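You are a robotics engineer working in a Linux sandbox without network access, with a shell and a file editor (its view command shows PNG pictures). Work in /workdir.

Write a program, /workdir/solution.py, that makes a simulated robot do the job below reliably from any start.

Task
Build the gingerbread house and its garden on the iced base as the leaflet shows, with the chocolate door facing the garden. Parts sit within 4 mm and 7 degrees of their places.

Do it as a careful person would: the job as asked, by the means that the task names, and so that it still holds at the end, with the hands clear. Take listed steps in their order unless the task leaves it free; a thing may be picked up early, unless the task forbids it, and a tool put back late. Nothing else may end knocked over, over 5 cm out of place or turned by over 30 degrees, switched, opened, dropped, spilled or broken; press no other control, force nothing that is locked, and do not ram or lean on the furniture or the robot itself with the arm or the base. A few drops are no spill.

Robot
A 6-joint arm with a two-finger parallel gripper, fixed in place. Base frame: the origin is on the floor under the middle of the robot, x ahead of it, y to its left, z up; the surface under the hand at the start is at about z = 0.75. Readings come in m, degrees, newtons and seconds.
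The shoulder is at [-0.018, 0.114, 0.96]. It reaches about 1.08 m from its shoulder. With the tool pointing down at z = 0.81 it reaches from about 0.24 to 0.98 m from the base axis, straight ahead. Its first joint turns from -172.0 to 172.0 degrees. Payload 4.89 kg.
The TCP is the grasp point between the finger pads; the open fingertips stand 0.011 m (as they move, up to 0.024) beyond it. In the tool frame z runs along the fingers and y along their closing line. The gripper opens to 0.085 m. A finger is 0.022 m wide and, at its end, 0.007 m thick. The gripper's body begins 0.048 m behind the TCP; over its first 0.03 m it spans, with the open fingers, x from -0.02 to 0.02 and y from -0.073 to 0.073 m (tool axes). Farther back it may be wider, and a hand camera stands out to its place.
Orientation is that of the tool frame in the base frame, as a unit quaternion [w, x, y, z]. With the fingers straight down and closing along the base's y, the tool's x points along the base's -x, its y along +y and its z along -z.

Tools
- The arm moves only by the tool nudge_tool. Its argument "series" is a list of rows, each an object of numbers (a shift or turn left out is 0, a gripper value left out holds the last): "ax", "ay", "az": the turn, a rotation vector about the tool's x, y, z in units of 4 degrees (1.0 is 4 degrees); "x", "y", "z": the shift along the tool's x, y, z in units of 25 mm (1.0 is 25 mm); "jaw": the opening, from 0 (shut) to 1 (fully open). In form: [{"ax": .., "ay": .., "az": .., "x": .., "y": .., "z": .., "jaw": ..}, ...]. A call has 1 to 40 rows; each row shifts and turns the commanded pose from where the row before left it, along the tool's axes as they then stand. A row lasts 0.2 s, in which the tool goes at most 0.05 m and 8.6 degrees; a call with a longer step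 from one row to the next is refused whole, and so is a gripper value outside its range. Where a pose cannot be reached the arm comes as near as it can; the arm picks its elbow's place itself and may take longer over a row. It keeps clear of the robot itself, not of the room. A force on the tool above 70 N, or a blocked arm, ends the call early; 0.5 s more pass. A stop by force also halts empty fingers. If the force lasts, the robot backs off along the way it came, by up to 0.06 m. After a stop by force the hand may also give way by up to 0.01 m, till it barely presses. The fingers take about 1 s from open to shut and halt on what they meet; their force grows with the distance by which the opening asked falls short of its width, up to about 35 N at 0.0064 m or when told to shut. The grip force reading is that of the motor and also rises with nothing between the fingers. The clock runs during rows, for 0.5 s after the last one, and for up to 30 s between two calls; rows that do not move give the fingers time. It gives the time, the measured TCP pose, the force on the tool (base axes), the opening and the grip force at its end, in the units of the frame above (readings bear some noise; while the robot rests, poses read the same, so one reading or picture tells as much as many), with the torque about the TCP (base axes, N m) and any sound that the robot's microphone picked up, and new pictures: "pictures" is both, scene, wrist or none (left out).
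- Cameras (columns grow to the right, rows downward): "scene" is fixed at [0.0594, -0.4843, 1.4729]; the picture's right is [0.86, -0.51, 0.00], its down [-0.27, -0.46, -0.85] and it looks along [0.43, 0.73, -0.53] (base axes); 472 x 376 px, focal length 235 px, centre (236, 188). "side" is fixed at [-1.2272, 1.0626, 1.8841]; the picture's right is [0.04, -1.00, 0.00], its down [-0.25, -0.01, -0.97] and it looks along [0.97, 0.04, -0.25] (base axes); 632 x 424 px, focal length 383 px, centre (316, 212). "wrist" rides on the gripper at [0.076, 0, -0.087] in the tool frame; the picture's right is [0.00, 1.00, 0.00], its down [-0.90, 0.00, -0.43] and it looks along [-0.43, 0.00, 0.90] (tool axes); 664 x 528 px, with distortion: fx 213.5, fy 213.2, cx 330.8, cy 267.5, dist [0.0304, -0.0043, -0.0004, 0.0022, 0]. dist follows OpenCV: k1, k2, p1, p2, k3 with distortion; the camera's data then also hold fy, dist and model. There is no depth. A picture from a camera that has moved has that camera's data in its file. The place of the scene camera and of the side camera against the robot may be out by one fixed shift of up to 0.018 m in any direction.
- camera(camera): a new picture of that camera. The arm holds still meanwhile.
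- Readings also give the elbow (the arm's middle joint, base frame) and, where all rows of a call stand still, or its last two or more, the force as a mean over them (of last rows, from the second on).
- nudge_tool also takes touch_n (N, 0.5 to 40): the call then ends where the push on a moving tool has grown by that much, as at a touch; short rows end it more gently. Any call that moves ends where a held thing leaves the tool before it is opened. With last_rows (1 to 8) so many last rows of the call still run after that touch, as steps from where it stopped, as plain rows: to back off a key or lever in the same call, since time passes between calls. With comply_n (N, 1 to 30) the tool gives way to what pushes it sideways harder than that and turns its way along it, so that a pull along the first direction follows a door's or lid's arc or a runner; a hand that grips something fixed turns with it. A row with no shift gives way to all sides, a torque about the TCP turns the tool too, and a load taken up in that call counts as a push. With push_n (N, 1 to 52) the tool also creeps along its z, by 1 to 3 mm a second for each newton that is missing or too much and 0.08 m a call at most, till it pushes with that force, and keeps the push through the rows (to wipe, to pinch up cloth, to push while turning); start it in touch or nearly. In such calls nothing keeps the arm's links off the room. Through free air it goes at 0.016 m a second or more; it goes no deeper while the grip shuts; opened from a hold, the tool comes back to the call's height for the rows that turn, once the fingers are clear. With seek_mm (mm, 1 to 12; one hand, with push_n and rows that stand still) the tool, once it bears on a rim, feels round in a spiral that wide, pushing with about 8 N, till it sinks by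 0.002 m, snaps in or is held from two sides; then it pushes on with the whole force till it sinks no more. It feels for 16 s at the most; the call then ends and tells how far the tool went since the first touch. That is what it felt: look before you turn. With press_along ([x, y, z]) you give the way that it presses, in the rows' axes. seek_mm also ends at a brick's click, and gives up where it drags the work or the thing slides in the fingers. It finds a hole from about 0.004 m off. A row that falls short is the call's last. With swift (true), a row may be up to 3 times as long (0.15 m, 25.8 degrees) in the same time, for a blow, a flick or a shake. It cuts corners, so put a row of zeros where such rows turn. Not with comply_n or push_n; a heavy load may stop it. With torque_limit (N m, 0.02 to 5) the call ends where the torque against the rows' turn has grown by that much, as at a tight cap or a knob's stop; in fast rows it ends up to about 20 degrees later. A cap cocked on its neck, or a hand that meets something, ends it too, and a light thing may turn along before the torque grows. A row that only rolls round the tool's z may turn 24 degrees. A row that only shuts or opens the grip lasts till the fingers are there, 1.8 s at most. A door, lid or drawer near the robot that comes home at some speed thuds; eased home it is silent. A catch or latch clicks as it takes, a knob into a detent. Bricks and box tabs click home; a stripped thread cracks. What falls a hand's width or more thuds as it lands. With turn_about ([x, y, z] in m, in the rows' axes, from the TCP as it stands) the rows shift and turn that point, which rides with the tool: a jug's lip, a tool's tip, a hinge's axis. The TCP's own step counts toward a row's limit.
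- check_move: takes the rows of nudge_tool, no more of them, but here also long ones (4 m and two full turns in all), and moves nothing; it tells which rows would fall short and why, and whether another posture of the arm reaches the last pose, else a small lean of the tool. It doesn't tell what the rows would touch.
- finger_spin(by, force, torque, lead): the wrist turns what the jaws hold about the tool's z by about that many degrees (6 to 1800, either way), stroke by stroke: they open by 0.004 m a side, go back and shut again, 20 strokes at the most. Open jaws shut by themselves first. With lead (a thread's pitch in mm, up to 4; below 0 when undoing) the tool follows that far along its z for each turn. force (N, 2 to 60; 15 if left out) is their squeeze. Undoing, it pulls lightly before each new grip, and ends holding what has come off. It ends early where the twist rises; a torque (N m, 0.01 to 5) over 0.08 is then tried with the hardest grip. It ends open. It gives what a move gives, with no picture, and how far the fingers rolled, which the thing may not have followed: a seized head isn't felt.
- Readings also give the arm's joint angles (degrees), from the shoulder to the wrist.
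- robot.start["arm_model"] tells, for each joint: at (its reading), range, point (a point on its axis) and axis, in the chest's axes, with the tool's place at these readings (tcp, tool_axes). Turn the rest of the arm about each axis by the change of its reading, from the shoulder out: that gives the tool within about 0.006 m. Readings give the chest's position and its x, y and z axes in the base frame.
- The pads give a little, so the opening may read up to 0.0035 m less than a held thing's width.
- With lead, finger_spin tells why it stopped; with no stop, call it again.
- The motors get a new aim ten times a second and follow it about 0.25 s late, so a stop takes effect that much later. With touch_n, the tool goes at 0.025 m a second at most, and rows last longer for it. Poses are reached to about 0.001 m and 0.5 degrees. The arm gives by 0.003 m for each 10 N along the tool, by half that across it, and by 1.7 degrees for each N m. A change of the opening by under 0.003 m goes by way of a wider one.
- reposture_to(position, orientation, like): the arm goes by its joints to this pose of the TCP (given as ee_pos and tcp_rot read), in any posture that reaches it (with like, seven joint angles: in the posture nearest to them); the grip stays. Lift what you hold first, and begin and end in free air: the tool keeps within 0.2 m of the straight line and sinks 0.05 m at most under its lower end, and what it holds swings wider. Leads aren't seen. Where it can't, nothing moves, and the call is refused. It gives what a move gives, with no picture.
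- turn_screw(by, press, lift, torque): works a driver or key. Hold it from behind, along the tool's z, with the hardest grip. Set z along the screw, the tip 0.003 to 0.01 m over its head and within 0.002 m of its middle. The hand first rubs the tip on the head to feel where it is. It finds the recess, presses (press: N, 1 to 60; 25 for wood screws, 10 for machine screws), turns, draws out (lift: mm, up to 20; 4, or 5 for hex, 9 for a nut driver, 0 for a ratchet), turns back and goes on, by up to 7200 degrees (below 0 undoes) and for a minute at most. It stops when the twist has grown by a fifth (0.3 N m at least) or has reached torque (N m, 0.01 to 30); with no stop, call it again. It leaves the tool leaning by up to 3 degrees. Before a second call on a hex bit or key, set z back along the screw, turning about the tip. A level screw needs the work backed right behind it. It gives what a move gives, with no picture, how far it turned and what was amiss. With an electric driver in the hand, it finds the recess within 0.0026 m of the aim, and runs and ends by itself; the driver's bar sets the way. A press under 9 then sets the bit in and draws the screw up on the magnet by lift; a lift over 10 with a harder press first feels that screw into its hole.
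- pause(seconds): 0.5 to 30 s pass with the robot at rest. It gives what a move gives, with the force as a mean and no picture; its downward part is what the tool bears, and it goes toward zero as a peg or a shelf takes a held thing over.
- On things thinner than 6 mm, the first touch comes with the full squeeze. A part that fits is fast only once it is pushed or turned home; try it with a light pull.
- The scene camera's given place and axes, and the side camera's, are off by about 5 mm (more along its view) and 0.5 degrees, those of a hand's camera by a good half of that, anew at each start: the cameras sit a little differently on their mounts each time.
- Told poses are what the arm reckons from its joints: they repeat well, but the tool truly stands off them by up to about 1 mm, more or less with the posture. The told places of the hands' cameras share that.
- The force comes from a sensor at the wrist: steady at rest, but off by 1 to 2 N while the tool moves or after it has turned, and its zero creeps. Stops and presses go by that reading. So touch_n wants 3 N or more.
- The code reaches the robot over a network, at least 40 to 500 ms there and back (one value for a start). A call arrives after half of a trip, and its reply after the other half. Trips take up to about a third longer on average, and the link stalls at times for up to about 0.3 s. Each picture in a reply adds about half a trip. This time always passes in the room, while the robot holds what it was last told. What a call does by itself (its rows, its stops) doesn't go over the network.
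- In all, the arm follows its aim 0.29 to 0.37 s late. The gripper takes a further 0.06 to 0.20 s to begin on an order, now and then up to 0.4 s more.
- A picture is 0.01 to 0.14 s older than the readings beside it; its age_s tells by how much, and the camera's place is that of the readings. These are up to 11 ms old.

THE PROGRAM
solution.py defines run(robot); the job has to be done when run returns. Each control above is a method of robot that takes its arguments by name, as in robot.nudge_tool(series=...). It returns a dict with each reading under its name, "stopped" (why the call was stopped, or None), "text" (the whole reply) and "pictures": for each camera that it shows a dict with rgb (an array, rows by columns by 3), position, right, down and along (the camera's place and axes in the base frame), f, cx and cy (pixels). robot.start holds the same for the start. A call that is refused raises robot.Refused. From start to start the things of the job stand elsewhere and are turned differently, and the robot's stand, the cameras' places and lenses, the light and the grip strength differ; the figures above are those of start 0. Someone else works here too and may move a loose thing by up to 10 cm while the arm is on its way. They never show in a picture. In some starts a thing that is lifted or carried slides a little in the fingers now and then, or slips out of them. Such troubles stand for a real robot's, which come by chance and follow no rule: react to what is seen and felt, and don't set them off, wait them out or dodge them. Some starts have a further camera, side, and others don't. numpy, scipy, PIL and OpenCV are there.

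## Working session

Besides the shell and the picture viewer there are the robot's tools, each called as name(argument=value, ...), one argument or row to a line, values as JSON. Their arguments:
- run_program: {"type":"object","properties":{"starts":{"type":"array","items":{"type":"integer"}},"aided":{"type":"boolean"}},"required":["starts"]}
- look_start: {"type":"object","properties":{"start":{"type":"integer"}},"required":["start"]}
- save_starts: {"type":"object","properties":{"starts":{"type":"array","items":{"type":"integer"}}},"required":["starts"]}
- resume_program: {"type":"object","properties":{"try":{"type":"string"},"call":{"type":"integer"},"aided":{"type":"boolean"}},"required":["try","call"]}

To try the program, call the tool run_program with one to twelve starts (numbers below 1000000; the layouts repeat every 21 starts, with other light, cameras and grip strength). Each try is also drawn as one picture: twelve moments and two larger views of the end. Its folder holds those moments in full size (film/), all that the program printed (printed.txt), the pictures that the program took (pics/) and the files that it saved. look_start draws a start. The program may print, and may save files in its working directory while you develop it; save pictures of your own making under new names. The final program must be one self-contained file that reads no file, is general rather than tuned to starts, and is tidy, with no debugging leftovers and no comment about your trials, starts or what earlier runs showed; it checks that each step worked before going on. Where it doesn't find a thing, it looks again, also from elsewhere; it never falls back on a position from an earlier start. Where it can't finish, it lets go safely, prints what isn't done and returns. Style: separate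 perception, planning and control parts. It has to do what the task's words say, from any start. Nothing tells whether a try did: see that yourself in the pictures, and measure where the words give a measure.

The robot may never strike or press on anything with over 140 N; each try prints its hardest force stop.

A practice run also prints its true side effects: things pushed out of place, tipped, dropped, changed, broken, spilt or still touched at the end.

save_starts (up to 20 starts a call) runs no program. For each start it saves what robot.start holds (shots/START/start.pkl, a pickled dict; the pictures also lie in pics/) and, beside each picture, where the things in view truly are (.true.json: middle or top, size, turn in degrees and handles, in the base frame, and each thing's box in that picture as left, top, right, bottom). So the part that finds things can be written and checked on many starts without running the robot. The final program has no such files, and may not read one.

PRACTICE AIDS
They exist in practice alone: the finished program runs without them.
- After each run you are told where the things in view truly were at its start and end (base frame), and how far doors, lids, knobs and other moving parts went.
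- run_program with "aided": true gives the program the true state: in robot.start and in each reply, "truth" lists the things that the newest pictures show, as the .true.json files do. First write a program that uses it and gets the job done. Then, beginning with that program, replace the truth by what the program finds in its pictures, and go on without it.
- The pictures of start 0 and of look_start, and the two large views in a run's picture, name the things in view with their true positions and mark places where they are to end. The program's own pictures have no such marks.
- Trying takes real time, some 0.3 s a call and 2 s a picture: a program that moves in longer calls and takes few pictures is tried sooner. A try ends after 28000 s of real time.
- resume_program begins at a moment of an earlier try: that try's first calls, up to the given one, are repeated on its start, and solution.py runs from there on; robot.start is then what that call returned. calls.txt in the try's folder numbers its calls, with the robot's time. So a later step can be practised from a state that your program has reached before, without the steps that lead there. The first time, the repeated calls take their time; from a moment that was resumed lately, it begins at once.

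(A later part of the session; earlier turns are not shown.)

```bash
cd /workdir && cat src/30_perception.py
```

```text
# ====================================================================================== perception

CAMERA_MOUNT = shift(0.076, 0, -0.087) @ turn(y=-25.5) @ turn(z=90)


@dataclass
class Rig:
    """What is calibrated: the kit frame in the robot's frame, the camera on the tool, and its white balance."""
    kit: np.ndarray = field(default_factory=lambda: shift(z=BASE_HEIGHT))
    mount: np.ndarray = field(default_factory=CAMERA_MOUNT.copy)
    gain: np.ndarray = field(default_factory=lambda: np.ones(3))


def reading_pose(reply):
    """The tool's pose in the robot's frame; the wrist camera's axes, where given, are the finer reading."""
    T = shift(*reply["ee_pos"])
    picture = (reply.get("pictures") or {}).get("wrist")
    if picture:
        axes = np.array([picture[k] for k in ("right", "down", "along")]).T
        T[:3, :3] = Rotation.from_matrix(axes).as_matrix() @ CAMERA_MOUNT[:3, :3].T
    else:
        T[:3, :3] = Rotation.from_quat(np.roll(reply["tcp_rot"], -1)).as_matrix()
    return T


class Shot:
    """A wrist picture.  `told` is the tool's pose by the arm's reckoning, `tool` the best estimate of it."""

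    def __init__(self, reply, rig):
        picture = reply["pictures"]["wrist"]
        self.rgb = (np.asarray(picture["rgb"]) * rig.gain).astype(np.float32)
        self.focal = np.array([picture["f"], picture.get("fy", picture["f"])])
        self.centre = np.array([picture["cx"], picture["cy"]])
        self.distortion = np.asarray(picture.get("dist", np.zeros(5)), float)
        self.tool = self.told = inv(rig.kit) @ reading_pose(reply)
        self.mount, self.gripper = rig.mount, gripper(round(reply["width"], 4))

    @property
    def camera(self):
        return self.tool @ self.mount

    @property
    def eye(self):
        return self.camera[:3, 3]

    def past_fingers(self):
        """The same shot, taken as if the gripper hid nothing."""
        bare = copy(self)
        bare.gripper = Shape()
        return bare

    def project(self, points, camera=None):
        q = apply(inv(self.camera if camera is None else camera), points)
        depth = np.maximum(q[..., 2], 0.3 * np.abs(q[..., :2]).max(-1) + 1e-6)
        x, y = q[..., 0] / depth, q[..., 1] / depth
        k1, k2, p1, p2, k3 = self.distortion
        r = np.minimum(x * x + y * y, 4.5)
        gain = 1 + r * (k1 + r * (k2 + r * k3))
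        return np.stack([x * gain + 2 * p1 * x * y + p2 * (r + 2 * x * x),
                         y * gain + 2 * p2 * x * y + p1 * (r + 2 * y * y)], -1) * self.focal + self.centre

    def rays(self, pixels):
        """Unit directions of view through the pixels."""
        flat = (np.reshape(pixels, (-1, 1, 2)) - self.centre) / self.focal
        flat = cv2.undistortPoints(flat, np.eye(3), self.distortion)[:, 0]
        return unit(np.c_[flat, np.ones(len(flat))]) @ self.camera[:3, :3].T

    def sample(self, pixels, image=None, smooth=cv2.INTER_LINEAR):
        spots = np.asarray(pixels, np.float32)
        values = cv2.remap(self.rgb if image is None else image, spots.reshape(-1, spots.shape[-2], 2), None, smooth,
                           borderMode=cv2.BORDER_REPLICATE)
        return values.reshape(spots.shape[:-1] + values.shape[2:])

    def framed(self, pixels, margin=5):
        return ((pixels > margin) & (pixels < np.array(self.rgb.shape[1::-1]) - 1 - margin)).all(-1)

    def ground(self, pixels, level):
        """Where the rays through the pixels meet a level plane; far away if they don't."""
        rays = self.rays(pixels)
        return self.eye + rays * (level - self.eye[2]) / np.minimum(rays[:, 2:], -0.01)

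    def mask(self, things=(), margin=3):
        """The pixels that the gripper and the things, given as (shape, pose), may cover."""
        mask = np.zeros(self.rgb.shape[:2], np.uint8)
        for shape, at in [(self.gripper, self.tool), *things]:
            for solid in shape.solids:
                pixels = self.project(apply(at, solid.vertices))
                if self.framed(pixels, -100).any():
                    cv2.fillConvexPoly(mask, cv2.convexHull(np.round(pixels).astype(np.int32)), 1)
        return cv2.dilate(mask, np.ones((2 * margin + 1,) * 2, np.uint8))

    def sees(self, points, things=()):
        """Which points show in the picture, past the gripper and the things."""
        seen = self.framed(self.project(points))
        for shape, at in [(self.gripper, self.tool), *things]:
            local, eye = apply(inv(at), points), apply(inv(at), self.eye)
            for solid in shape.solids:
                if seen.any():
                    seen[seen] = ~solid.blocks(local[seen], eye)
        return seen

    def normals(self, points, along):
        """Pixels of edge samples, and unit normals of the edges in the picture."""
        pixels = self.project(points)
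        tangent = unit(self.project(points + along * 0.1 * MM) - pixels)
        return pixels, tangent[..., ::-1] * [-1, 1]

    def find_edges(self, pixels, normals, reach, rising=False):
        """Where the clearest edge lies along each normal, and how strong it is."""
        steps = np.arange(-reach - 2, reach + 2.01, 0.25)
        line = pixels[:, None] + normals[:, None] * steps[:, None]
        tangent = (normals[:, ::-1] * [1, -1])[:, None]
        profile = np.mean([self.sample(line + k * tangent, smooth=cv2.INTER_CUBIC) for k in (-1, 0, 1)], 0)
        slope = 4 * gaussian_filter1d(profile, 2, axis=1, order=1)
        strength = slope.mean(2) if rising else np.sqrt((slope ** 2).mean(2))
        peaks = (strength[:, 1:-1] >= strength[:, :-2]) & (strength[:, 1:-1] > strength[:, 2:])
        merit = peaks * strength[:, 1:-1] * (np.abs(steps[1:-1]) <= reach) / (1 + (steps[1:-1] / reach) ** 2)
        rows, i = np.arange(len(pixels)), merit.argmax(1) + 1
        a, b, c = (strength[rows, i + k] for k in (-1, 0, 1))
        offset = steps[i] + 0.25 * np.clip((a - c) / (2 * (a - 2 * b + c) - 1e-9), -1, 1)
        return pixels + normals * offset[:, None], np.where(merit.max(1) > 0, b, 0)

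    def top_view(self, level, things=()):
        """The picture laid out on a level plane: the cells' places, their colours, and which are in plain view."""
        axis = np.arange(-0.55, 0.55, CELL)
        x, y = np.meshgrid(axis + self.tool[0, 3], axis + self.tool[1, 3])
        places = np.dstack([x, y, np.full_like(x, level)])
        pixels = self.project(places)
        seen = self.framed(pixels) & (self.sample(pixels, self.mask(things), cv2.INTER_NEAREST) == 0)
        return places, self.sample(pixels), seen


CELL = 2.5 * MM      # of top views


def match_pattern(places, evidence, outlines, half):
    """The level pose at which the outlines best match the evidence of a top view, and the match (0 to 1)."""
    noise = np.random.default_rng(0).normal(0, 0.01, evidence.shape)
    evidence = (cv2.GaussianBlur(evidence, (0, 0), 1.5) + noise).astype(np.float32)
    best = None, 0.0
    for yaw in range(0, 360, 3):
        pattern = np.zeros((2 * half + 1,) * 2, np.float32)
        for outline in outlines:
            corners = np.array(outline) * MM @ turn(z=yaw)[:2, :2].T / CELL + half
            cv2.fillPoly(pattern, [np.round(corners * 16).astype(np.int32)], 1.0, shift=4)
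        match = cv2.matchTemplate(evidence, cv2.GaussianBlur(pattern, (0, 0), 1.5), cv2.TM_CCOEFF_NORMED)
        _, score, _, (column, row) = cv2.minMaxLoc(match)
        if score > best[1]:
            best = shift(*places[row + half, column + half]) @ turn(z=yaw), score
    return best


def hunt(merits, slack, count=1200):
    """The six numbers, each within about its slack, for the move that scores best; by random tries that close in.

    merits(moves, reach) rates moves, the best so far first, by what lies `reach` pixels to either side of edges."""
    random, elite = np.random.default_rng(0), np.zeros((1, 6))
    for scatter, reach in ((1.0, 3.0), (0.4, 2.0), (0.15, 1.5), (0.06, 1.0)):
        tries = np.vstack([elite, random.choice(elite, count) + random.normal(0, scatter, (count, 6)) * slack])
        elite = tries[np.argsort(0.5 * ((tries / slack) ** 2).sum(1) - merits(steps(tries), reach))[:30]]
    return elite[0]


def solve(misfit, start, spread, softness):
    """Robust least squares on pixel misfits, with each unknown held toward zero by its spread."""
    def residuals(v):
        r = misfit(v)
        return np.r_[np.sign(r) * softness * np.sqrt(np.log1p((r / softness) ** 2)), v / spread]

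    return least_squares(residuals, start, x_scale=spread, max_nfev=25).x


# ------------------------------------------------------------------------------------ the iced base

def base_edges():
    """Samples on the edges of the iced top: points, directions, and normals toward the icing."""
    rows = []
    rims = [(o, 0, 1) for o in BASE_SLOTS + BASE_HOLES] + [(o, 0.8, 1) for o in BASE_PATH]
    for outline, height, sign in rims + [(oblong(0, 0, 240.2, 250.2), 0, -1)]:
        corners = np.c_[outline, np.full(len(outline), height)] * MM
        for a, b in zip(corners, np.roll(corners, -1, 0)):
            count, along = max(1, int(np.linalg.norm(b - a) / (4 * MM))), unit(b - a)
            rows += [(point, along, sign * np.cross(along, [0, 0, 1])) for point in between(a, b, count)]
    return np.array(rows).transpose(1, 0, 2)


BASE_EDGES = base_edges()


def match_base(shot, base, reach, things=()):
    """Edge points of the iced top, the pixels where they were found, their normals, and the share of the
    visible ones that were found."""
    points, along, toward_icing = BASE_EDGES
    on_rim = np.abs(points).max(1) > 0.12
    side_shows = ((apply(inv(base), shot.eye) - points) * toward_icing).sum(1) < 0
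    seen = shot.sees(apply(base, points), things) & ~(on_rim & side_shows)
    if seen.sum() < 10:
        return points[:0], np.zeros((0, 2)), np.zeros((0, 2)), 0.0
    placed = apply(base, points[seen])
    pixels, normals = shot.normals(placed, along[seen] @ base[:3, :3].T)
    icing = shot.project(placed + toward_icing[seen] @ base[:3, :3].T * 0.1 * MM) - pixels
    normals *= np.sign((icing * normals).sum(1))[:, None]
    found, strength = shot.find_edges(pixels, normals, reach, rising=True)
    good = strength > 4
    return points[seen][good], found[good], normals[good], good.mean()


def spot_base(shot):
    """A rough pose of the iced base from its pattern of slots, and how well that matched (0 to 1)."""
    places, colours, seen = shot.top_view(0.0)
    grey = colours.min(2)
    around = cv2.morphologyEx(grey, cv2.MORPH_CLOSE, np.ones((9, 9), np.uint8))
    dark = np.clip((around - grey) / (around + 20), 0, 0.4) * seen
    on_white = np.clip(around / np.percentile(around[seen], 98), 0, 1) ** 2
    return match_pattern(places, dark * on_white, BASE_SLOTS + BASE_HOLES + BASE_PATH, 55)


def register(shot, base, reaches=(4, 2, 1.5), slack=1.5, twist=0.15, things=()):
    """The base's pose as this shot shows it near the given one, and the share of its edges that bear it out."""
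    v = np.zeros(6)
    for reach in reaches:
        points, found, normals, share = match_base(shot, base @ step(v), reach, things)
        if len(points) < 30:
            return base, 0.0
        misfit = lambda v: ((shot.project(apply(base @ step(v), points)) - found) * normals).sum(1)
        v = solve(misfit, v, np.array([slack] * 3 + [min(twist, 0.3)] * 2 + [twist]), reach / 4)
    return base @ step(v), share * (np.abs(misfit(v)) < 0.7).mean()


def follow_base(shot, base, things):
    """Like register, but it also finds a base that has been pushed aside."""
    points, _, toward_icing = BASE_EDGES[:, shot.sees(apply(base, BASE_EDGES[0]), things)]

    def merits(moves, reach):
        icing, beside = (shot.sample(shot.project(apply(base @ moves, points + side * toward_icing * reach * MM))).min(-1)
                         for side in (1, -1))
        return np.tanh((icing - beside) / 25).sum(1)

    found = [register(shot, base, things=things)]
    if found[0][1] < 0.85 and len(points) > 30:
        pushed = base @ step(hunt(merits, np.array([22, 22, 0.01, 0.01, 0.01, 4]), 4000))
        found.append(register(shot, pushed, twist=0.5, things=things))
    return max(found, key=lambda entry: entry[1])


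def calibrate(shots, rig):
    """A better rig from several shots of the base, and the share of the base's edges that bear it out."""
    def unpack(v):
        cameras = [shot.tool @ step(v[10 + 6 * i:16 + 6 * i]) @ CAMERA_MOUNT @ step(v[4:10])
                   for i, shot in enumerate(shots)]
        return step([*v[:3], 0, 0, v[3]]), cameras

    def misfit(v):
        base, cameras = unpack(v)
        return np.concatenate([((shot.project(apply(base, points), camera) - found) * normals).sum(1)
                               for shot, camera, (points, found, normals, _) in zip(shots, cameras, matches)])

    own = [register(shot, np.eye(4), (10, 6, 3, 2), 20, 3)[0] for shot in shots]
    matches = [match_base(shot, base, 2) for shot, base in zip(shots, own)]
    if min(len(match[0]) for match in matches) < 30:
        return rig, 0.0
    spread = np.array([50, 50, 20, 10] + [6] * 3 + [0.6] * 3 + ([0.3] * 3 + [0.05] * 3) * len(shots))
    v = solve(misfit, solve(misfit, 0 * spread, spread, 5.0), spread, 0.5)
    share = (np.abs(misfit(v)) < 0.7).mean() * np.mean([match[3] for match in matches])
    spots = grid(np.arange(-100, 101, 20), np.arange(-80, 121, 20), [0]) * MM
    icing = [shot.sample(shot.project(p[shot.sees(p)])) for shot, p in zip(shots, (apply(b, spots) for b in own))]
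    gain = rig.gain * 170 / np.median(np.vstack(icing), 0)
    return Rig(rig.kit @ unpack(v)[0], CAMERA_MOUNT @ step(v[4:10]), gain), share
```

```bash
cd /workdir && cat src/35_parts.py
```

```text
# ---------------------------------------------------------------------------------------- the parts

def likeness(colours, tint):
    """How well the colours match a tint, given as shares of red and green (0 to 1)."""
    shares = (colours[..., :2] + 1) / (colours.sum(-1, keepdims=True) + 3)
    grey = np.array([1 / 3, 1 / 3])
    way = np.subtract(tint, grey)
    depth = (shares - grey) @ way / (way @ way)
    aside = np.abs(cross2(shares - grey, way)) / (way @ way) / np.maximum(depth, 0.5)
    return np.clip((depth - 0.5) / 0.25, 0, 1) * np.clip((0.3 - aside) / 0.12, 0, 1)


def traces(shot, shape, pose, others, grazing=0.2):
    """The contour samples of a shape that show in the shot, in the shape's frame."""
    contours = shape.contours(apply(inv(pose), shot.eye), grazing)
    seen = shot.sees(apply(pose, contours[0] + 0.3 * MM * contours[2]), [(shape, pose), *others])
    return [column[seen] for column in contours]


def flanks(shot, samples, poses, reach):
    """For each pose, the colours just inside and just outside the contour samples."""
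    points, along, out, _ = samples
    placed = apply(poses, points)
    pixels, normals = shot.normals(placed, apply(poses, points + along) - placed)
    outward = shot.project(apply(poses, points + out * 0.1 * MM)) - pixels
    normals *= np.sign((outward * normals).sum(-1, keepdims=True)) * reach
    return shot.sample(pixels - normals), shot.sample(pixels + normals)


def contrast(a, b):
    return np.tanh(np.abs(a - b).sum(-1) / (0.15 * (a + b).sum(-1) + 15))


def refine(shots, shape, place, start, slack, others):
    """Fits the numbers v of the pose place(v) to nearby edges; also gives the share of the rim that they bear out."""
    def misfit(v):
        pose = place(v)
        return np.concatenate([((shot.project(apply(pose, points)) - found) * normals).sum(1)
                               for shot, points, found, normals, _ in matches])

    v = start
    for reach in (3, 2, 1.5):
        pose, matches, expected = place(v), [], 0
        for shot in shots:
            points, along, _, rim = traces(shot, shape, pose, others)
            if len(points) < 4:
                continue
            pixels, normals = shot.normals(apply(pose, points), along @ pose[:3, :3].T)
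            found, strength = shot.find_edges(pixels, normals, reach)
            good = strength > 2.5
            matches.append((shot, points[good], found[good], normals[good], rim[good]))
            expected += rim.sum()
        if expected < 4:
            return v, 0.0
        v = solve(misfit, v, slack, reach / 4)
    return v, ((np.abs(misfit(v)) < 0.8) & np.concatenate([match[4] for match in matches])).sum() / expected


def tinted(shot, kind, pose, others):
    """The share of the part's visible rim that has the kind's tint."""
    samples = traces(shot, kind.shape, pose, others)
    if samples[3].sum() < 4:
        return 0.0
    return likeness(flanks(shot, samples, pose[None], 2.5)[0][0, samples[3]], kind.tint).mean()


def fit(shots, kind, guess, slack, others=(), pivot=None):
    """The pose of a part near a guess and how well the shots bear it out (0 to 1).

    `slack` is how far the pose may be off, as six numbers in the axes of `pivot` (the part's own if left out)."""
    pivot = guess if pivot is None else pivot
    slack, rest = np.array(slack, float), inv(pivot) @ guess
    place = lambda v: pivot @ step(v) @ rest

    def merits(moves, reach):
        total = np.zeros(len(moves))
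        for shot in shots:
            samples = traces(shot, kind.shape, pivot @ moves[0] @ rest, others)
            if len(samples[0]):
                inner, outer = flanks(shot, samples, pivot @ moves @ rest, reach)
                colouring = likeness(inner, kind.tint) - 0.5 * likeness(outer, kind.tint)
                total += (contrast(inner, outer) + 0.5 * samples[3] * colouring).sum(1)
        return total

    v, support = refine(shots, kind.shape, place, hunt(merits, slack), slack, others)
    return place(v), support * min(1.0, max(tinted(shot, kind, place(v), others) for shot in shots) / 0.3)


def level_at(kind, pose):
    return shift(*(pose @ kind.shape.middle)[:3, 3])


def confirm(shot, kind, pose, others):
    """The pose of a resting part that is expected at `pose`, and how well the shot bears it out."""
    slack, pivot = (kind.stray, pose) if stands(pose) else ((2, 2, 0.6, 0.6, 0.6, 2), level_at(kind, pose))
    found, support = fit([shot], kind, pose, slack, others, pivot)
    if support < 0.75:
        wider = fit([shot], kind, pose, np.multiply(slack, [3.5, 2.5, 1, 1, 1, 2.5]), others, pivot)
        found, support = max((found, support), wider, key=lambda entry: entry[1])
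    return settled(kind, found), support


def door_strength(shot, pose, others):
    """How much less red than its surroundings a gable's -y face is where a door would be (0 to 1)."""
    def redness(xs):
        points = apply(pose, grid(xs, [-6], np.arange(12, 31, 3)) * MM)
        points = points[shot.sees(points, others)]
        if len(points) < 9:
            return np.nan
        colours = shot.sample(shot.project(points))
        return np.median((colours[:, 0] - colours[:, 2]) / (colours.sum(1) + 10))

    flanking = redness([-32, -29, -26, -23, 23, 26, 29, 32])
    return np.nan_to_num(1 - redness(np.arange(-8, 9, 2)) / flanking) if flanking > 0.15 else 0.0


# --------------------------------------------------------------------------------- parts gone astray

def find_balls(shot):
    """Rough middles of the cake pops' balls in the shot, from their sizes in it."""
    pink = (likeness(cv2.GaussianBlur(shot.rgb, (0, 0), 1), POP.tint) > 0.4).astype(np.uint8)
    pink = cv2.morphologyEx(pink, cv2.MORPH_OPEN, np.ones((5, 5), np.uint8))
    middles = []
    for blob in cv2.findContours(pink, cv2.RETR_EXTERNAL, cv2.CHAIN_APPROX_NONE)[0]:
        rays = shot.rays(blob[:, 0])
        facing = swing([0, 0, 1], rays.mean(0))
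        flat = (apply(inv(facing), rays)[:, :2] * 1000).astype(np.float32)
        middle, radius = cv2.minEnclosingCircle(flat)
        if cv2.contourArea(flat) > 0.45 * np.pi * radius ** 2:
            ray = apply(facing, unit(np.array([*middle, 1000])))
            middles.append(shot.eye + ray * BALL_RADIUS / (radius / 1000 + 0.3 / shot.focal[0]))
    return [middle for middle in middles if -0.05 < middle[2] < 0.07]


def aim_stick(shots, middle, allowed):
    """The pose of a pop with its ball at `middle`, with the allowed stick direction that the shots show best."""
    directions = unit(Ball(2).skin(0.045 * MM))
    directions = directions[allowed(directions)]
    lengths = np.r_[np.linspace(16, 48, 14), 53, 55, 57] * MM
    axis = middle + directions[:, None] * lengths[:, None]
    merit = np.zeros(len(directions))
    for shot in shots:
        across = unit(np.cross(directions[:, None], axis - shot.eye)) * 4.5 * MM
        pixels = shot.project(axis)
        hidden = shot.sample(pixels, shot.mask([(BALL.shape, shift(*middle))], 0), cv2.INTER_NEAREST)
        core, left, right = (shot.sample(shot.project(axis + side * across)) for side in (0, -1, 1))
        white = np.clip(1.5 - np.abs(core / (core.mean(-1, keepdims=True) + 1) - [1.02, 1, 0.97]).sum(-1) * 6, 0, 1)
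        ridge = np.minimum(contrast(core, left), contrast(core, right)) * white * (hidden == 0)
        merit += ridge @ np.where(lengths < STICK, 1, -1)
    return shift(*middle) @ swing([0, 0, -1], directions[merit.argmax()])


def locate_pop(shots, middle, others):
    """The pose of a resting pop whose ball is near `middle`, and how well the shots bear it out."""
    sight = shift(*middle) @ swing([0, 0, 1], unit(middle - shots[0].eye))
    pose, support = fit(shots, BALL, shift(*middle), (3, 3, 10, 0.01, 0.01, 0.01), others, sight)
    middle = pose[:3, 3]
    if middle[2] > 25 * MM or middle[2] < TABLE:
        return pose, support * (settled(POP, pose)[2, 2] > 0.9) * (TABLE < middle[2] < 45 * MM)
    allowed = lambda ways: (middle[2] + STICK * ways[:, 2] > TABLE) & (ways[:, 2] < 0.35)
    return fit(shots, POP, aim_stick(shots, middle, allowed), (1, 1, 1, 3, 3, 0.01), others)


def evidence(shot, kind, others):
    """For each pixel: 1 where it has the kind's tint and no known thing explains it, -1 where it lacks it, else 0."""
    blurred = cv2.GaussianBlur(shot.rgb, (0, 0), 1)
    tint = (likeness(blurred, kind.tint) > 0.5).astype(np.uint8)
    unknown = shot.mask([thing for thing in others if thing[0] not in (BASE, FIXTURES)], 2)
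    if kind is FENCE:        # it has the colour of the table
        places = shot.ground(grid(*map(np.arange, tint.shape))[:, ::-1], BOARD)
        unknown |= (np.abs(places[:, :2] - [0, -0.02]) > [0.376, 0.166]).any(1).reshape(tint.shape)
    gaps = cv2.getStructuringElement(cv2.MORPH_ELLIPSE, (19, 19) if kind is CANDY else (5, 5))
    tint = binary_fill_holes(cv2.morphologyEx(tint * (1 - unknown), cv2.MORPH_CLOSE, gaps))
    return np.where(tint, 1, unknown - 1.0).astype(np.float32)


def spot_part(shot, kind, others):
    """Rough places where the shot may show a part of this kind that is not among the others."""
    if kind is POP:
        known = [pose[:3, 3] - shot.eye for shape, pose in others if shape is POP.shape]
        return [middle for middle in find_balls(shot)
                if all(np.linalg.norm(np.cross(ball, unit(middle - shot.eye))) > BALL_RADIUS for ball in known)]
    blobs = cv2.morphologyEx((evidence(shot, kind, others) > 0).astype(np.uint8), cv2.MORPH_OPEN, np.ones((3, 3), np.uint8))
    _, _, stats, middles = cv2.connectedComponentsWithStats(blobs)
    order = [i + 1 for i in np.argsort(-stats[1:, cv2.CC_STAT_AREA])[:2] if stats[i + 1, cv2.CC_STAT_AREA] > 120]
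    places = [shot.ground(middles[i], 0)[0] for i in order]
    return [place for place in places if (np.abs(place[:2]) < [0.45, 0.27]).all()]


def silhouette_poses(shots, kind, middle, others):
    """Distinct poses near `middle` in which the part best covers the evidence of the shots."""
    random, centred = np.random.default_rng(0), inv(kind.shape.middle)
    points, areas = np.vstack([solid.patches(kind.shape.size / 9) for solid in kind.shape.solids]).swapaxes(0, 1)
    maps = [evidence(shot, kind, others) for shot in shots]

    def merits(poses, blur):
        placed = apply(poses @ centred, points).astype(np.float32)
        normals, total = apply(poses @ centred, points + areas) - placed, 0
        for shot, signs in zip(shots, maps):
            sight = shot.eye - placed
            spans = np.maximum((sight * normals).sum(-1), 0) / (sight ** 2).sum(-1) ** 1.5
            total += (spans * shot.sample(shot.project(placed), cv2.GaussianBlur(signs, (0, 0), blur))).sum(1)
        sunk = np.maximum(BOARD - 3 * MM - placed[..., 2].min(1), 0)
        return total - np.abs(total) * sunk / 0.05

    starts = steps(np.c_[random.normal(0, 18, (3000, 3)) + [0, 0, 10], np.zeros((3000, 3))])
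    starts[:, :3, :3] = Rotation.random(len(starts), random_state=0).as_matrix()
    stances = [*kind.stances, turn(x=180)]
    for pose in starts[::2]:
        pose[:3, :3] = (turn(z=random.uniform(0, 360)) @ stances[random.integers(len(stances))])[:3, :3]
    starts = shift(*middle) @ starts
    elite = starts[np.argsort(-merits(starts, 5))[:96]]
    for count, scatter in zip((96, 96, 48, 48, 24, 24, 24, 12, 12, 12), np.geomspace(10, 1.2, 10)):
        moves = random.normal(0, scatter, (count, 30, 6)) * [0.6, 0.6, 0.6, 1, 1, 1] * (np.arange(30) > 0)[:, None]
        tries = np.repeat(elite[:count], 30, 0) @ steps(moves.reshape(-1, 6))
        merit = merits(tries, 0.5 + scatter / 3).reshape(count, 30)
        elite = tries[np.arange(count) * 30 + merit.argmax(1)][np.argsort(-merit.max(1))]
    twins = [np.eye(4), turn(z=180)]
    distinct = []
    for pose in [*elite[:1], elite[0] @ turn(x=180), elite[0] @ turn(y=180), *elite[1:]]:
        if all(apart(pose @ twin, other)[1] > 15 for other in distinct for twin in twins):
            distinct.append(pose)
    return [pose @ centred for pose in distinct[:4]]


def locate_part(shots, kind, middle, others):
    """The pose of a part that lies anyhow near `middle`, and how well the shots bear it out."""
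    if kind is POP:
        pose, support = locate_pop(shots, middle, others)
    else:
        pose, support = max((fit(shots, kind, guess, (2.5, 2.5, 5, 4, 4, 3), others, level_at(kind, guess))
                             for guess in silhouette_poses(shots, kind, middle, others)), key=lambda found: found[1])
    return settled(kind, pose), support


# ---------------------------------------------------------------------------------- the part in hand

class Tracing:
    """The edges of a held part as one shot shows them.  Of a plate that is seen edge-on, only those across it count."""

    def __init__(self, shot, kind, held):
        self.kind, pose = kind, shot.tool @ held
        points, along, _, _ = traces(shot.past_fingers(), kind.shape, pose, [(FIXTURES, np.eye(4))], 0.02)
        placed = apply(pose, points)
        found, strength = shot.find_edges(*shot.normals(placed, along @ pose[:3, :3].T), 6 if kind is ROOF else 2.5)
        placed = shot.eye + shot.rays(found) * np.linalg.norm(placed - shot.eye, axis=1, keepdims=True)
        self.points, self.along = apply(inv(pose), placed), along
        first, second = likeness(self.flanks(shot, pose[None], 2.5)[:, 0], kind.tint)
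        edge_on = kind in PLATES and abs(held[1, 1]) > 0.9
        keep = (strength > 2) & (np.maximum(first, second) > 0.6) & ((np.abs(along[:, 1]) > 0.9) | (not edge_on))
        self.points, self.along = self.points[keep], (along * np.where(first >= second, 1, -1)[:, None])[keep]
        self.inner = np.minimum(first, second)[keep] > 0.6        # whether the part shows on both sides
        self.learn_shading(shot, pose)

    def pixels(self, shot, poses):
        placed = apply(poses, self.points)
        return shot.normals(placed, apply(poses, self.points + self.along) - placed)

    def flanks(self, shot, poses, reach):
        pixels, normals = self.pixels(shot, poses)
        return shot.sample([pixels + reach * normals, pixels - reach * normals])

    def learn_shading(self, shot, pose):
        first, second = np.log(self.flanks(shot, pose[None], 1.5)[:, 0] + 8).mean(-1)
        self.shading = np.tanh((first - second) / 0.05)

    def agreement(self, shot, poses, reach=1.5):
        """For each pose, how well the shot shows the edges there (0 to 1)."""
        first, second = np.log(self.flanks(shot, poses, reach) + 8)
        on, off = likeness(self.flanks(shot, poses, reach + 1), self.kind.tint)
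        inner = np.tanh((first - second).mean(-1) / 0.07) * self.shading * off
        outer = np.tanh(np.linalg.norm(first - second, axis=-1) / 0.35) * (1 - off / 2)
        return (on * np.where(self.inner, inner, outer)).sum(1) / (np.where(self.inner, self.shading ** 2, 1).sum() + 1e-6)

    def search(self, shot, pose, pivot, slack):
        """The pose near the given one that agrees best; `slack` is in the axes of `pivot`."""
        rest = inv(pivot) @ pose
        v = hunt(lambda moves, reach: 30 * self.agreement(shot, pivot @ moves @ rest, reach), slack, 4000)
        pixels, normals = self.pixels(shot, pivot @ step(v) @ rest)
        found, strength = shot.find_edges(pixels, normals, 2)
        misfit = lambda v: ((self.pixels(shot, pivot @ step(v) @ rest)[0] - found) * normals).sum(1)[strength > 2]
        return pivot @ step(solve(misfit, v, slack, 0.5)) @ rest

    def follow(self, shot, held):
        """The part's pose in the tool frame, and how well the shot bears it out.

        The simplest account is believed unless another is clearly better: the part has not moved; it has sunk; it
        has moved anyhow.  A ball shows too little of its distance, so a pop is only followed along its stick."""
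        pads, pose, lengthwise = shot.tool @ shift(z=12 * MM), shot.tool @ held, (0.1, 0.1, 10, 0.01, 0.01, 0.01)
        accounts = [(pose, lengthwise)] if self.kind is POP else [(shift(*pads[:3, 3]), lengthwise), (pads, self.kind.slide)]
        best = held, self.agreement(shot, pose[None])[0]
        for pivot, slack in accounts:
            if best[1] < 0.7:
                slid = self.search(shot, pose, pivot, np.array(slack))
                support = self.agreement(shot, slid[None])[0]
                note("   follow", round(best[1], 2), six(inv(pads) @ slid @ inv(held) @ shift(z=12*MM)), round(support, 2))
                if support > best[1] + 0.2:
                    best = inv(shot.tool) @ slid, support
        if best[1] > 0.5:
            self.learn_shading(shot, shot.tool @ best[0])
        return best
```

```bash
cd /workdir && cat src/40_planning.py src/90_debug.py; cat dev/lib.py | head -150
```

```text
# ======================================================================================== planning

class Trouble(Exception):
    """A step did not work."""


class Hopeless(Exception):
    """A part is past saving."""


class Kinematics:
    """The arm's joints, from the model in the first reading.  Poses are in the robot's frame."""

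    def __init__(self, start):
        model = start["arm_model"]
        real = np.any(model["axis"], axis=1)
        self.points = np.add(model["point"], start["chest position"])[real]
        self.axes, self.rest, self.limits = (np.array(model[key])[real] for key in ("axis", "at", "range"))
        self.tool = reading_pose(start)

    def forward(self, angles):
        """The tool's pose, and each joint's point and axis."""
        T, joints = np.eye(4), []
        for point, axis, change in zip(self.points, self.axes, angles - self.rest):
            joints.append((apply(T, point), T[:3, :3] @ axis))
            T = T @ shift(*point) @ turn(*axis * change) @ shift(*-point)
        return T @ self.tool, *np.swapaxes(joints, 0, 1)

    def inverse(self, pose, reserve=0.0):
        """The joint angles for a pose, or None if they do not keep `reserve` away from their limits."""
        angles = self.rest.copy()
        for _ in range(40):
            tool, points, axes = self.forward(angles)
            error = np.r_[pose[:3, 3] - tool[:3, 3], np.radians(rotvec(pose @ inv(tool)))]
            if np.linalg.norm(error) < 1e-6:
                angles[-1] = wrap(angles[-1])
                return angles if (np.abs(angles - self.limits.mean(1)) < np.ptp(self.limits, 1) / 2 - reserve).all() else None
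            jacobian = np.c_[np.cross(axes, tool[:3, 3] - points), axes].T
            change = np.degrees(np.linalg.lstsq(jacobian, error, rcond=1e-3)[0])
            angles += change / max(1.0, np.abs(change).max() / 25)
            angles[2] = max(angles[2], 1.0)      # the elbow stays bent the same way
        return None

    def glide(self, start, end, stride, swivel):
        """Poses on the way to `end`: the TCP goes straight, and the tool turns as the joints would turn it."""
        distance, angle = apart(start, end)
        if distance < stride and angle < swivel:
            return [end]
        a, b = self.inverse(start, -5), self.inverse(end, -5)
        if a is None or b is None:
            raise Trouble("the arm does not reach there")
        turned = lambda count: [self.forward(angles)[0] for angles in np.linspace(a, b, count + 1)]
        rate = 8 * max(apart(p, q)[1] for p, q in pairwise(turned(8)))
        poses = turned(int(max(distance / stride, rate / swivel)) + 1)
        for pose, point in zip(poses, np.linspace(start[:3, 3], end[:3, 3], len(poses))):
            pose[:3, 3] = point
        return poses[1:-1] + [end]


def raised(pose, height):
    return shift(z=max(0.0, height - pose[2, 3])) @ pose


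def legs(route, length):
    """The route in pieces of about this length; a degree of turning counts as a millimetre and a half."""
    progress = np.cumsum([0, *(np.dot(apart(a, b), [1, 1.5 * MM]) for a, b in pairwise(route))])
    pieces = progress * np.ceil(progress[-1] / length) // (progress[-1] + MM)
    return np.split(np.array(route), np.flatnonzero(np.diff(pieces)) + 1)


def nudge(misses):
    """Where to aim after so many misses, along and across in leeways: a spiral round the reckoned place."""
    angle = np.radians(137.5) * (misses - 1)
    return np.sqrt(misses % 12) * np.array([0.6 * np.cos(angle), 0.3 * np.sin(angle)])


@dataclass
class Plan:
    """How to take a part up, and where to set it down if it cannot go straight to its place."""
    grip: Grip
    opening: float
    cost: float
    rest: np.ndarray = None


class Planner:
    """Chooses grips, seats and routes that keep the hand clear of the things, given as (shape, pose), the base and
    the fixtures first."""

    RISKS = {12: 0, 7: 0, 4: 4, 2: 11, 1: 16}    # the cost of each margin, in millimetres
    DETOUR = 16                                  # the cost of setting a part down on the way
    CORNER, SIZE = np.array([-700, -600]), np.array([1400, 1200])    # of the height maps, whose cells are millimetres
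    BENDS = grid((0, -0.12, 0.12), (0, -0.12, -0.24, 0.12), [0])

    def __init__(self, kinematics, kit, things):
        self.kinematics, self.kit = kinematics, kit
        (_, base), _, *things = things
        self.floor, heights = (np.full(self.SIZE, level, np.float32) for level in (TABLE, -1.0))
        levels = [(oblong(0, -20, 760, 340), np.eye(4), BOARD), (oblong(0, 0, 240, 250), base, 0.0)]
        levels += [(outline, base, -12 * MM) for outline in BASE_SLOTS] + [(outline, base, 0.8 * MM) for outline in BASE_PATH]
        levels += [(fixture.corners / MM, np.eye(4), fixture.far) for fixture in FIXTURES.solids]
        for outline, pose, level in levels:
            corners = self.cells(apply(pose, np.insert(outline, 2, 0, axis=1) * MM))
            cv2.fillConvexPoly(self.floor, np.array(corners[::-1], np.int32).T.copy(), level)
        for shape, pose in [*things, (LEAFLET, np.eye(4))]:
            points = apply(pose, shape.skin)
            np.maximum.at(heights, self.cells(points), points[:, 2])
        widen = lambda relief, by: cv2.dilate(relief, cv2.getStructuringElement(cv2.MORPH_ELLIPSE, (2 * by + 1,) * 2))
        self.hollows = -widen(-self.floor, 4)
        self.reliefs = {margin: np.maximum(widen(self.floor, margin) + 0.8 * MM, widen(heights, margin) + margin * MM / 2)
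                        for margin in self.RISKS}

    def cells(self, points):
        return tuple(np.moveaxis(np.clip(np.round(points[..., :2] / MM).astype(int) - self.CORNER, 0, self.SIZE - 1), -1, 0))

    def overlap(self, points, margin):
        """How far the points would have to rise to be clear by the margin."""
        return (self.reliefs[margin][self.cells(points)] - points[..., 2]).max(-1)

    def body(self, tool, opening, reserve):
        """Points on the hand and the wrist; None if the pose is not in reach with this reserve (1 is ample, 0 none)."""
        angles = self.kinematics.inverse(self.kit @ tool, 7 * reserve)
        if angles is None:
            return None
        joints = self.kinematics.forward(angles)[1]
        wrist = [*apply(inv(self.kit), joints[3:5]), apply(tool, [0, 0, -WRIST_LENGTH])]
        points = np.vstack([apply(tool, gripper(opening).skin), apply(tool, CAMERA_BODY.skin),
                            *(joint + WRIST_JOINT for joint in wrist)])
        off_own_body = np.linalg.norm((joints[3] - joints[0])[:2]) > 0.162 + 0.018 * reserve
        return points if off_own_body and points[:, 0].max() < ROOM_WALL - 0.014 * reserve else None

    def room(self, tool, opening):
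        """The margin in millimetres that the hand has there and on its way in and out; -1 if that is out of reach."""
        if tool[2, 2] > -0.52:
            return -1
        if self.overlap(apply(tool, gripper(opening).skin), 1) > 0:
            return 0
        margin = max(self.RISKS)
        for distance, reserve in ((0, 1), (0.05, 0.7)):
            points = self.body(withdrawn(tool, distance), opening, reserve)
            if points is None:
                return -1
            margin = next((less for less in self.RISKS if less <= margin and self.overlap(points, less) <= 0), 0)
        return margin

    def viewpoint(self, view):
        """The view, raised or drawn toward the middle of the work till the arm can take it."""
        inward = unit(np.array([0, -0.04, view[2, 3]]) - view[:3, 3])
        for pull, rise in sorted(grid(np.arange(12), np.arange(5)), key=sum):
            if self.room(shift(*inward * 0.02 * pull + [0, 0, 0.025 * rise]) @ view, 0.04) >= 7:
                return shift(*inward * 0.02 * pull + [0, 0, 0.025 * rise]) @ view
        raise Trouble("there is no room to look")

    def route(self, start, end, opening, load=None, clearance=10 * MM):
        """Waypoints that lead over everything.  A load, given as points in the tool frame, is kept low, so it is
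        rather taken round things than over them."""
        stride, swivel, margin = (20 * MM, 6.5, 12) if load is None else (7 * MM, 4, 7)
        line = inv(self.kit) @ np.array([self.kit @ start, *self.kinematics.glide(self.kit @ start, self.kit @ end, stride, swivel)])
        share = np.linspace(0, 1, len(line))[:, None]
        scale = min(1.0, apart(start, end)[0] / 0.25)
        ways = [steps(np.c_[3 * share * (1 - share) * ((1 - share) * a + share * b) * scale / MM, 0 * share * a]) @ line
                for a, b in product(self.BENDS, self.BENDS)]
        run = lambda way: np.r_[0, np.linalg.norm(np.diff(way[:, :2, 3], axis=0), axis=1).cumsum()]

        def cost(way):
            if load is None:
                return run(way)[-1]
            points = apply(way, load[::7])
            heights = points[..., 2].min(1) + self.overlap(points, 12) - BOARD
            off_board = np.maximum(-0.15 - points[..., 1].mean(1), 0)
            return np.diff(run(way)) @ (1 + (heights + 3 * off_board)[1:] / 0.03) + 5 * np.diff(run(way)).max()

        for way in sorted(ways, key=cost)[:60]:
            needs = []
            for tool, gone in zip(way, run(way)):
                points = self.body(tool, opening, 0 if gone > 0.04 else -1)
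                if points is None:
                    break
                points = points if load is None else np.vstack([points, apply(tool, load)])
                needs.append(tool[2, 3] + self.overlap(points, margin) + clearance)
            else:
                if load is None:
                    way[:, 2, 3] = np.maximum(way[:, 2, 3], max(needs))
                    return [*way[:-1:2], way[-1], end]
                needs[0], needs[-1] = max(needs[0], start[2, 3]), max(needs[-1], end[2, 3])
                way[:, 2, 3] = (maximum_filter1d(needs, 3) - 2 * np.abs(run(way)[:, None] - run(way))).max(1)
                return [*way, end]
        raise Trouble("there is no way there")

    def options(self, part, pose, grips):
        """The plans for taking a part at this pose with these grips, the best first."""
        plans = []
        for grip in grips:
            tool = pose @ grip.tool
            cost = grip.cost + abs(wrap(heading_of(tool) - 80)) / 90 + 6 * part.failed.count(grip)
            for play, tightness in ((12, 0), (7, 2.5), (5, 5)):
                opening = grip.pinch.opening(play)
                margin = self.room(tool, opening)
                if margin > 0:
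                    plans.append(Plan(grip, opening, cost + tightness + self.RISKS[margin]))
                if margin < 0 or margin >= 7:
                    break
        return sorted(plans, key=lambda plan: plan.cost)

    def free_places(self, kind, turned, spots, margin):
        """The poses at those spots where a part that is turned so can rest, with this margin all round."""
        turned = turned @ inv(kind.shape.middle)
        turned = shift(z=-apply(turned, kind.shape.skin)[:, 2].min()) @ turned
        points = spots[:, None] + apply(turned, kind.shape.skin[::3])
        levels = self.floor[self.cells(points)].max(1)
        borne = (levels[:, None] - self.hollows[self.cells(points)] < MM).mean(1)
        even = borne >= (0.7 if kind in PLATES and abs(turned[2, 1]) > 0.9 else 1)
        free = even & (levels >= BOARD - MM) & (self.overlap(points, margin) < levels + 2 * MM)
        return [shift(*spot[:2], level) @ turned for spot, level in zip(spots[free], levels[free])]

    def resting_places(self, kind, pose):
        """Free level places for a part in each of its stances, the most open and the nearest first."""
        spots = grid(np.arange(-0.33, 0.28, 0.03), np.arange(-0.165, 0.11, 0.025), [0])
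        around = np.insert(ring(0, 0, 0.1, 8) + ring(0, 0, 0.2, 12), 2, 0, axis=1)
        crowding = np.maximum(self.reliefs[12][self.cells(spots[:, None] + around)] - BOARD, 0).mean(1)
        spots = spots[np.argsort(crowding + 0.06 * np.linalg.norm(spots - pose[:3, 3], axis=1))]
        places = [entry for stance, yaw in product(kind.stances, range(0, 360, 45))
                  for entry in enumerate(self.free_places(kind, turn(z=yaw) @ stance, spots, 7)[:12:2])]
        return [place for _, place in sorted(places, key=lambda entry: entry[0])]

    def landing(self, kind, pose, grip):
        """The nearest place to stand a plate that is at this pose, with room for the hand and for some error."""
        spots = grid(np.arange(-0.35, 0.3, 0.008), np.arange(-0.17, 0.13, 0.008), [0])
        yaw = bearing(pose[:3, 0])
        places = [place for way in {yaw, yaw // 90 * 90, yaw // 90 * 90 + 90}
                  for place in self.free_places(kind, turn(z=way), spots, 12)]
        for place in sorted(places, key=lambda place: np.dot(apart(place, pose), [1, MM])):
            if self.room(shift(z=-6 * MM) @ place @ grip.tool, grip.pinch.opening(12)) >= 7:
                return place
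        raise Trouble("there is no room to set it down")

    def detour(self, part, pose):
        """The first move on the shortest way from an awkward pose to one from which the part can go to its place."""
        grips, places = part.kind.grips, self.resting_places(part.kind, pose)
        fits = lru_cache(None)(lambda i, grip: self.room(places[i] @ grip.tool, grip.pinch.opening(12)) >= 4)
        options, onward = self.options(part, pose, grips), [grip for grip in grips if grip.final and grip.cost < 2]
        for _ in range(3):
            useful = [i for i in range(len(places)) if any(fits(i, grip) for grip in onward)]
            for plan, i in product(options, useful):
                if fits(i, plan.grip):
                    return replace(plan, cost=plan.cost + self.DETOUR, rest=places[i])
            onward = [grip for grip in grips if grip.cost < 2 and any(fits(i, grip) for i in useful)]
        return None

    def take(self, part, seats):
        """The best plan for taking a part up."""
        grips = [grip for grip in part.kind.grips if grip.final and ready(part.kind, part.pose)]
        plans = self.options(part, part.pose, grips)[:8]
        for plan in plans:
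            margin = max(self.room(seat @ plan.grip.tool, plan.grip.pinch.opening(7)) for seat in seats)
            plan.cost += self.RISKS.get(margin, 30) / 2
        plans = sorted(plans, key=lambda plan: plan.cost)[:1]
        if not plans or plans[0].cost > self.DETOUR + 8:
            plans += filter(None, [self.detour(part, part.pose)])
        if not plans:
            raise Hopeless("there is no room to grip it")
        return min(plans, key=lambda plan: plan.cost)

    def seat(self, seats, held, opening):
        """The seat that leaves the hand most room and lets the camera see the base."""
        def merit(seat):
            tool = seat @ inv(held)
            room = self.room(tool, opening)
            view = np.cos(np.radians(heading_of(tool) - bearing([0, 0.06, 0] - seat[:3, 3])))
            return -np.inf if room < 0 else room + 3 * view

        best = max(seats, key=merit)
        if merit(best) == -np.inf:
            raise Trouble("its place is out of reach")
        return best


# ---- debug wrapper
import pickle as _pk, time as _tm, traceback as _tb, sys as _sys
np.set_printoptions(precision=2, suppress=True, floatmode='fixed', sign=' ', linewidth=200)
_LOG = open("log.txt", "w")
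def note(*a):
    print(*[round(float(x), 3) if isinstance(x, float) else x for x in a], file=_LOG, flush=True)
def six(T): return np.r_[T[:3, 3] * 1000, rotvec(T)]
class _Spy:
    def __init__(s, robot):
        s._r = robot; s.start = robot.start; s.Refused = robot.Refused; s.calls = []; s.n = 0; s.job = None
    def __getattr__(s, name):
        f = getattr(s._r, name)
        def g(**k):
            o = f(**k); s.n += 1
            if 'ee_pos' not in o: o = {**s.job.arm.reply, **o}
            d = {a: b for a, b in o.items() if a != 'pictures'}
            d['pictures'] = {c: {a: b for a, b in p.items() if a != 'rgb'} for c, p in (o.get('pictures') or {}).items()}
            for c, p in d['pictures'].items(): p['sum'] = int(np.asarray(o['pictures'][c]['rgb'], np.int64).sum())
            d['call'] = name; d['args'] = k; d['n'] = s.n
            j = s.job; rig = j.arm.rig
            d['kit'] = rig.kit; d['mount'] = rig.mount; d['gain'] = rig.gain
            d['parts'] = [None if p.missing else p.pose for p in j.parts]; d['held'] = j.hold and j.hold.held; d['carried'] = j.parts.index(j.hold.part) if j.hold else None
            T = inv(rig.kit) @ reading_pose(o); where = f"{T[:3,3]*1000} h{heading_of(T):.0f} l{angle_between(T[:3,2],[0,0,-1]):.0f}"
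            s.calls.append(d)
            extra = [l[:110] for l in o['text'].split('\n') if l.split(':')[0] not in ('time','ee_pos','tcp_rot','wrist_force','wrist_torque','width','gripper_force','joint angles','elbow','chest position','chest axes','pictures','mean force') and not l.startswith(('joints allow','truth'))]
            if name != 'check_move':
                note(f"  #{s.n} t{o.get('time')} {name[:1]}{len(k.get('series',[])) or ''} {where} F{o.get('wrist_force')} w{o.get('width')} g{o.get('gripper_force')}", 'PIC' if d['pictures'] else '', *[f'{a}={b}' for a, b in k.items() if a not in ('series','pictures','camera')], *extra)
            return o
        return g
_run = run
_init = Job.__init__
def _init2(self, robot):
    robot.job = self; _init(self, robot)
Job.__init__ = _init2
def run(robot):
    spy = _Spy(robot); t = _tm.time()
    try: _run(spy)
    except Exception:
        note(_tb.format_exc()); raise
    finally:
        _pk.dump(spy.calls, open('calls.pkl', 'wb')); note('real time', _tm.time() - t, 'cpu', _tm.process_time(), _sys.version)
import glob,pickle,json,os,sys,time
for _f in sorted(glob.glob('/workdir/src/[0-9]*.py')):
    if not _f.endswith('debug.py'): exec(compile(open(_f).read(),_f,'exec'))
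np.set_printoptions(precision=2,suppress=True,floatmode='fixed',sign=' ',linewidth=180)
def six(T): return np.r_[T[:3,3]*1000,rotvec(T)]
def note(*a): print(*a)
def rundir(k,s='*'): return k if isinstance(k,str) else sorted(glob.glob('/workdir/runs/%03d_start%s'%(k,s)))[0]
class Run:
    def __init__(s,k,start='*'):
        s.dir=rundir(k,start); s.calls={c['n']:c for c in pickle.load(open(s.dir+'/calls.pkl','rb'))}
        s.files=sorted(glob.glob(s.dir+'/pics/*_wrist.png')); s.pics=[n for n,c in s.calls.items() if 'wrist' in c['pictures']]
        s.map=dict(zip(s.pics[::-1],s.files[::-1]))
        s.rig=Rig(s.last['kit'],s.last['mount'],s.last.get('gain',np.ones(3)*1.1))
    def reply(s,n):
        c=dict(s.calls[n]); rgb=cv2.imread(s.map[n])[:,:,::-1]
        assert int(rgb.astype(np.int64).sum())==c['pictures']['wrist']['sum']
        c['pictures']={'wrist':dict(c['pictures']['wrist'],rgb=rgb)}; return c
    @property
    def last(s): return s.calls[max(s.calls)]
    @property
    def kit(s): return s.rig.kit
    def shot(s,n): return Shot(s.reply(n),s.rig)
def bgr(shot,gain=1.25): return np.ascontiguousarray(np.clip(shot.rgb[:,:,::-1]*gain,0,255).astype(np.uint8))
def sheet(ims,cols=3,out='/tmp/a.png',scale=1,labels=None):
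    ims=[cv2.resize(i,None,fx=scale,fy=scale,interpolation=cv2.INTER_CUBIC if scale>=1 else cv2.INTER_AREA) for i in ims]
    h=max(i.shape[0] for i in ims); w=max(i.shape[1] for i in ims); W=np.zeros((-(-len(ims)//cols)*h,cols*w,3),np.uint8)
    for k,i in enumerate(ims):
        if labels: cv2.putText(i,str(labels[k]),(4,16),0,0.55,(0,255,255),2)
        W[k//cols*h:k//cols*h+i.shape[0],k%cols*w:k%cols*w+i.shape[1]]=i
    cv2.imwrite(out,W)
def show(r,ns,cols=4,scale=0.75,box=(0,0,664,440),out='/tmp/a.png'):
    r=r if isinstance(r,Run) else Run(r); sheet([bgr(r.shot(n))[box[1]:box[3],box[0]:box[2]] for n in ns],cols,out,scale,ns)
def overlay(shot,things,box=None,scale=3,others=(),gain=1.4):
    box=box or (0,0,664,528); im=cv2.resize(bgr(shot,gain)[box[1]:box[3],box[0]:box[2]],None,fx=scale,fy=scale,interpolation=cv2.INTER_CUBIC)
    for shape,at in things:
        P,_,N,rim=shape.contours(apply(inv(at),shot.eye)); seen=shot.sees(apply(at,P+N*0.0003),list(things)+list(others))
        if seen.any():
            for u,k in zip((shot.project(apply(at,P[seen]))-box[:2]+0.5)*scale-0.5,rim[seen]): cv2.circle(im,tuple(np.round(u).astype(int)),1,(255,255,0) if k else (0,255,255),-1)
    return im
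def rect(shot,at,xr,zr,res=0.00017,gain=1.6,y=0):
    import cam0
    class C:
        pic={'rgb':np.clip(shot.rgb,0,255).astype(np.uint8)}; proj=staticmethod(shot.project)
    return cam0.ortho(C,apply(at,[0,y,0]),at[:3,0],at[:3,2],xr,zr,res,gain)
def start_shot(k):
    d=pickle.load(open(f'/workdir/shots/{k}/start.pkl','rb')); return Shot(d,Rig())
def truth(r,n):
    out=[]
    for t in r.calls[n].get('truth',[]):
        out.append((t['name'],np.round(apply(inv(r.kit),t['centre'])*1000,1),round(wrap(t['yaw']+45)),t['tilt']))
    return out
NAMES=['wall','wall','gable','gable','roof','roof','candy','tree','tree','pop','pop','fence','fence']
MID={'wall':36.5,'gable':50.5,'roof':14,'candy':0,'tree':41,'pop':-19,'fence':22.5}
def true_held(r,n):
    """truth of carried part: centre in tool frame minus believed, tilt"""
    c=r.calls[n]; i=c['carried']
    if i is None or not c.get('truth'): return None
    tool=inv(r.kit)@reading_pose(c); mid=apply(tool@c['held'],[0,0,MID[NAMES[i]]*MM])
    ts=[(np.linalg.norm(apply(inv(r.kit),t['centre'])-mid),t) for t in c['truth'] if NAMES[i] in t['name'] and 'leaflet' not in t['name']]
    if not ts: return None
    t=min(ts,key=lambda x:x[0])[1]
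    return (apply(inv(tool),apply(inv(r.kit),t['centre']))-apply(inv(tool),mid))*1000,t['tilt'],round(wrap(t['yaw']+45))
def listing(k,st,a=0,b=9999,W=150,calls=True):
    r=Run(k,st); n=0
    for l in open(r.dir+'/log.txt'):
        l=l.rstrip()
        if l.startswith('  #'):
            n=int(l.split()[0][1:])
            if not a<=n<=b: continue
            th=true_held(r,n) if n in r.pics else None
            if calls or th is not None: print(l[:W].replace('  ',' ').replace('  ',' '),'' if th is None else 'TRUE %s tilt %s yaw %s'%(np.round(th[0],1),th[1],th[2]))
        elif a<=n<=b: print(l[:W].replace('  ',' '))
def span(k,st,name):
    r=Run(k,st); n=0; out=[]; cur=None
    for l in open(r.dir+'/log.txt'):
        if l.startswith('  #'): n=int(l.split()[0][1:])
        if l.startswith('====='):
            if cur: out.append((cur,n)); cur=None
            if name in l: cur=n+1
    if cur: out.append((cur,n))
    return out
def jumps(k,st,tol=1.5):
    """truth entries that appear at a new place while not carried"""
    r=Run(k,st); known=[]
    for n,c in r.calls.items():
        if not c.get('truth') or not c['pictures']: continue
        tool=(inv(r.kit)@reading_pose(c))[:3,3]*1000
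        for name,p,yaw,tilt in truth(r,n):
            if any(a==name and np.linalg.norm(p-q)<tol for a,q in known): continue
            new=sum(a==name for a,q in known)>=(2 if any(w in name for w in('wall','roof','tree','pop','fence')) else 1)
            if c['carried'] is not None and NAMES[c['carried']] in name and np.linalg.norm(p-tool)<70: continue
            known.append((name,p))
            if new or 'pop' in name: print(f'  #{n} t{c["time"]}',name,p,yaw,tilt)
KINDS=[p.kind for p in leaflet()]
def things_at(r,n,shot=None):
    c=r.calls[n]; out=[(KINDS[i].shape,p) for i,p in enumerate(c['parts']) if p is not None and i!=c['carried']]
    if c['carried'] is not None and shot is not None: out.append((KINDS[c['carried']].shape,shot.tool@c['held']))
    return out
def before(k,st,word):
    """call numbers of the pictures that precede log lines with this word"""
    r=Run(k,st); n=0; out=[]
    for l in open(r.dir+'/log.txt'):
        if l.startswith('  #'):
            if 'PIC' in l: n=int(l.split()[0][1:])
        elif word in l: out.append(n)
    return out
def kin_of(r):
    """Kinematics from the layout's saved start (same arm for all)"""
    d=pickle.load(open('/workdir/shots/0/start.pkl','rb')); return Kinematics(d)
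def holds_of(r):
    """(part index, tracing picture, first held, later pictures) for each hold of a run"""
    out=[]; prev=None
    for n,c in r.calls.items():
        i=c['carried']
        if i is not None and prev is None: out.append([i,max(m for m in r.pics if m<n),c['held'],[]])
        if i is not None and n in r.pics: out[-1][3].append(n)
        prev=i
    return out
def true_move(r,n,i,held):
    c=r.calls[n]; tool=inv(r.kit)@reading_pose(c); mid=apply(tool@held,[0,0,MID[NAMES[i]]*MM])
    ts=[apply(inv(r.kit),t['centre']) for t in c.get('truth',[]) if NAMES[i] in t['name'] and 'leaflet' not in t['name']]
    if not ts: return np.full(3,np.nan)
    t=min(ts,key=lambda t:np.linalg.norm(t-mid)); return (apply(inv(tool),t)-apply(inv(tool),mid))*1000
```

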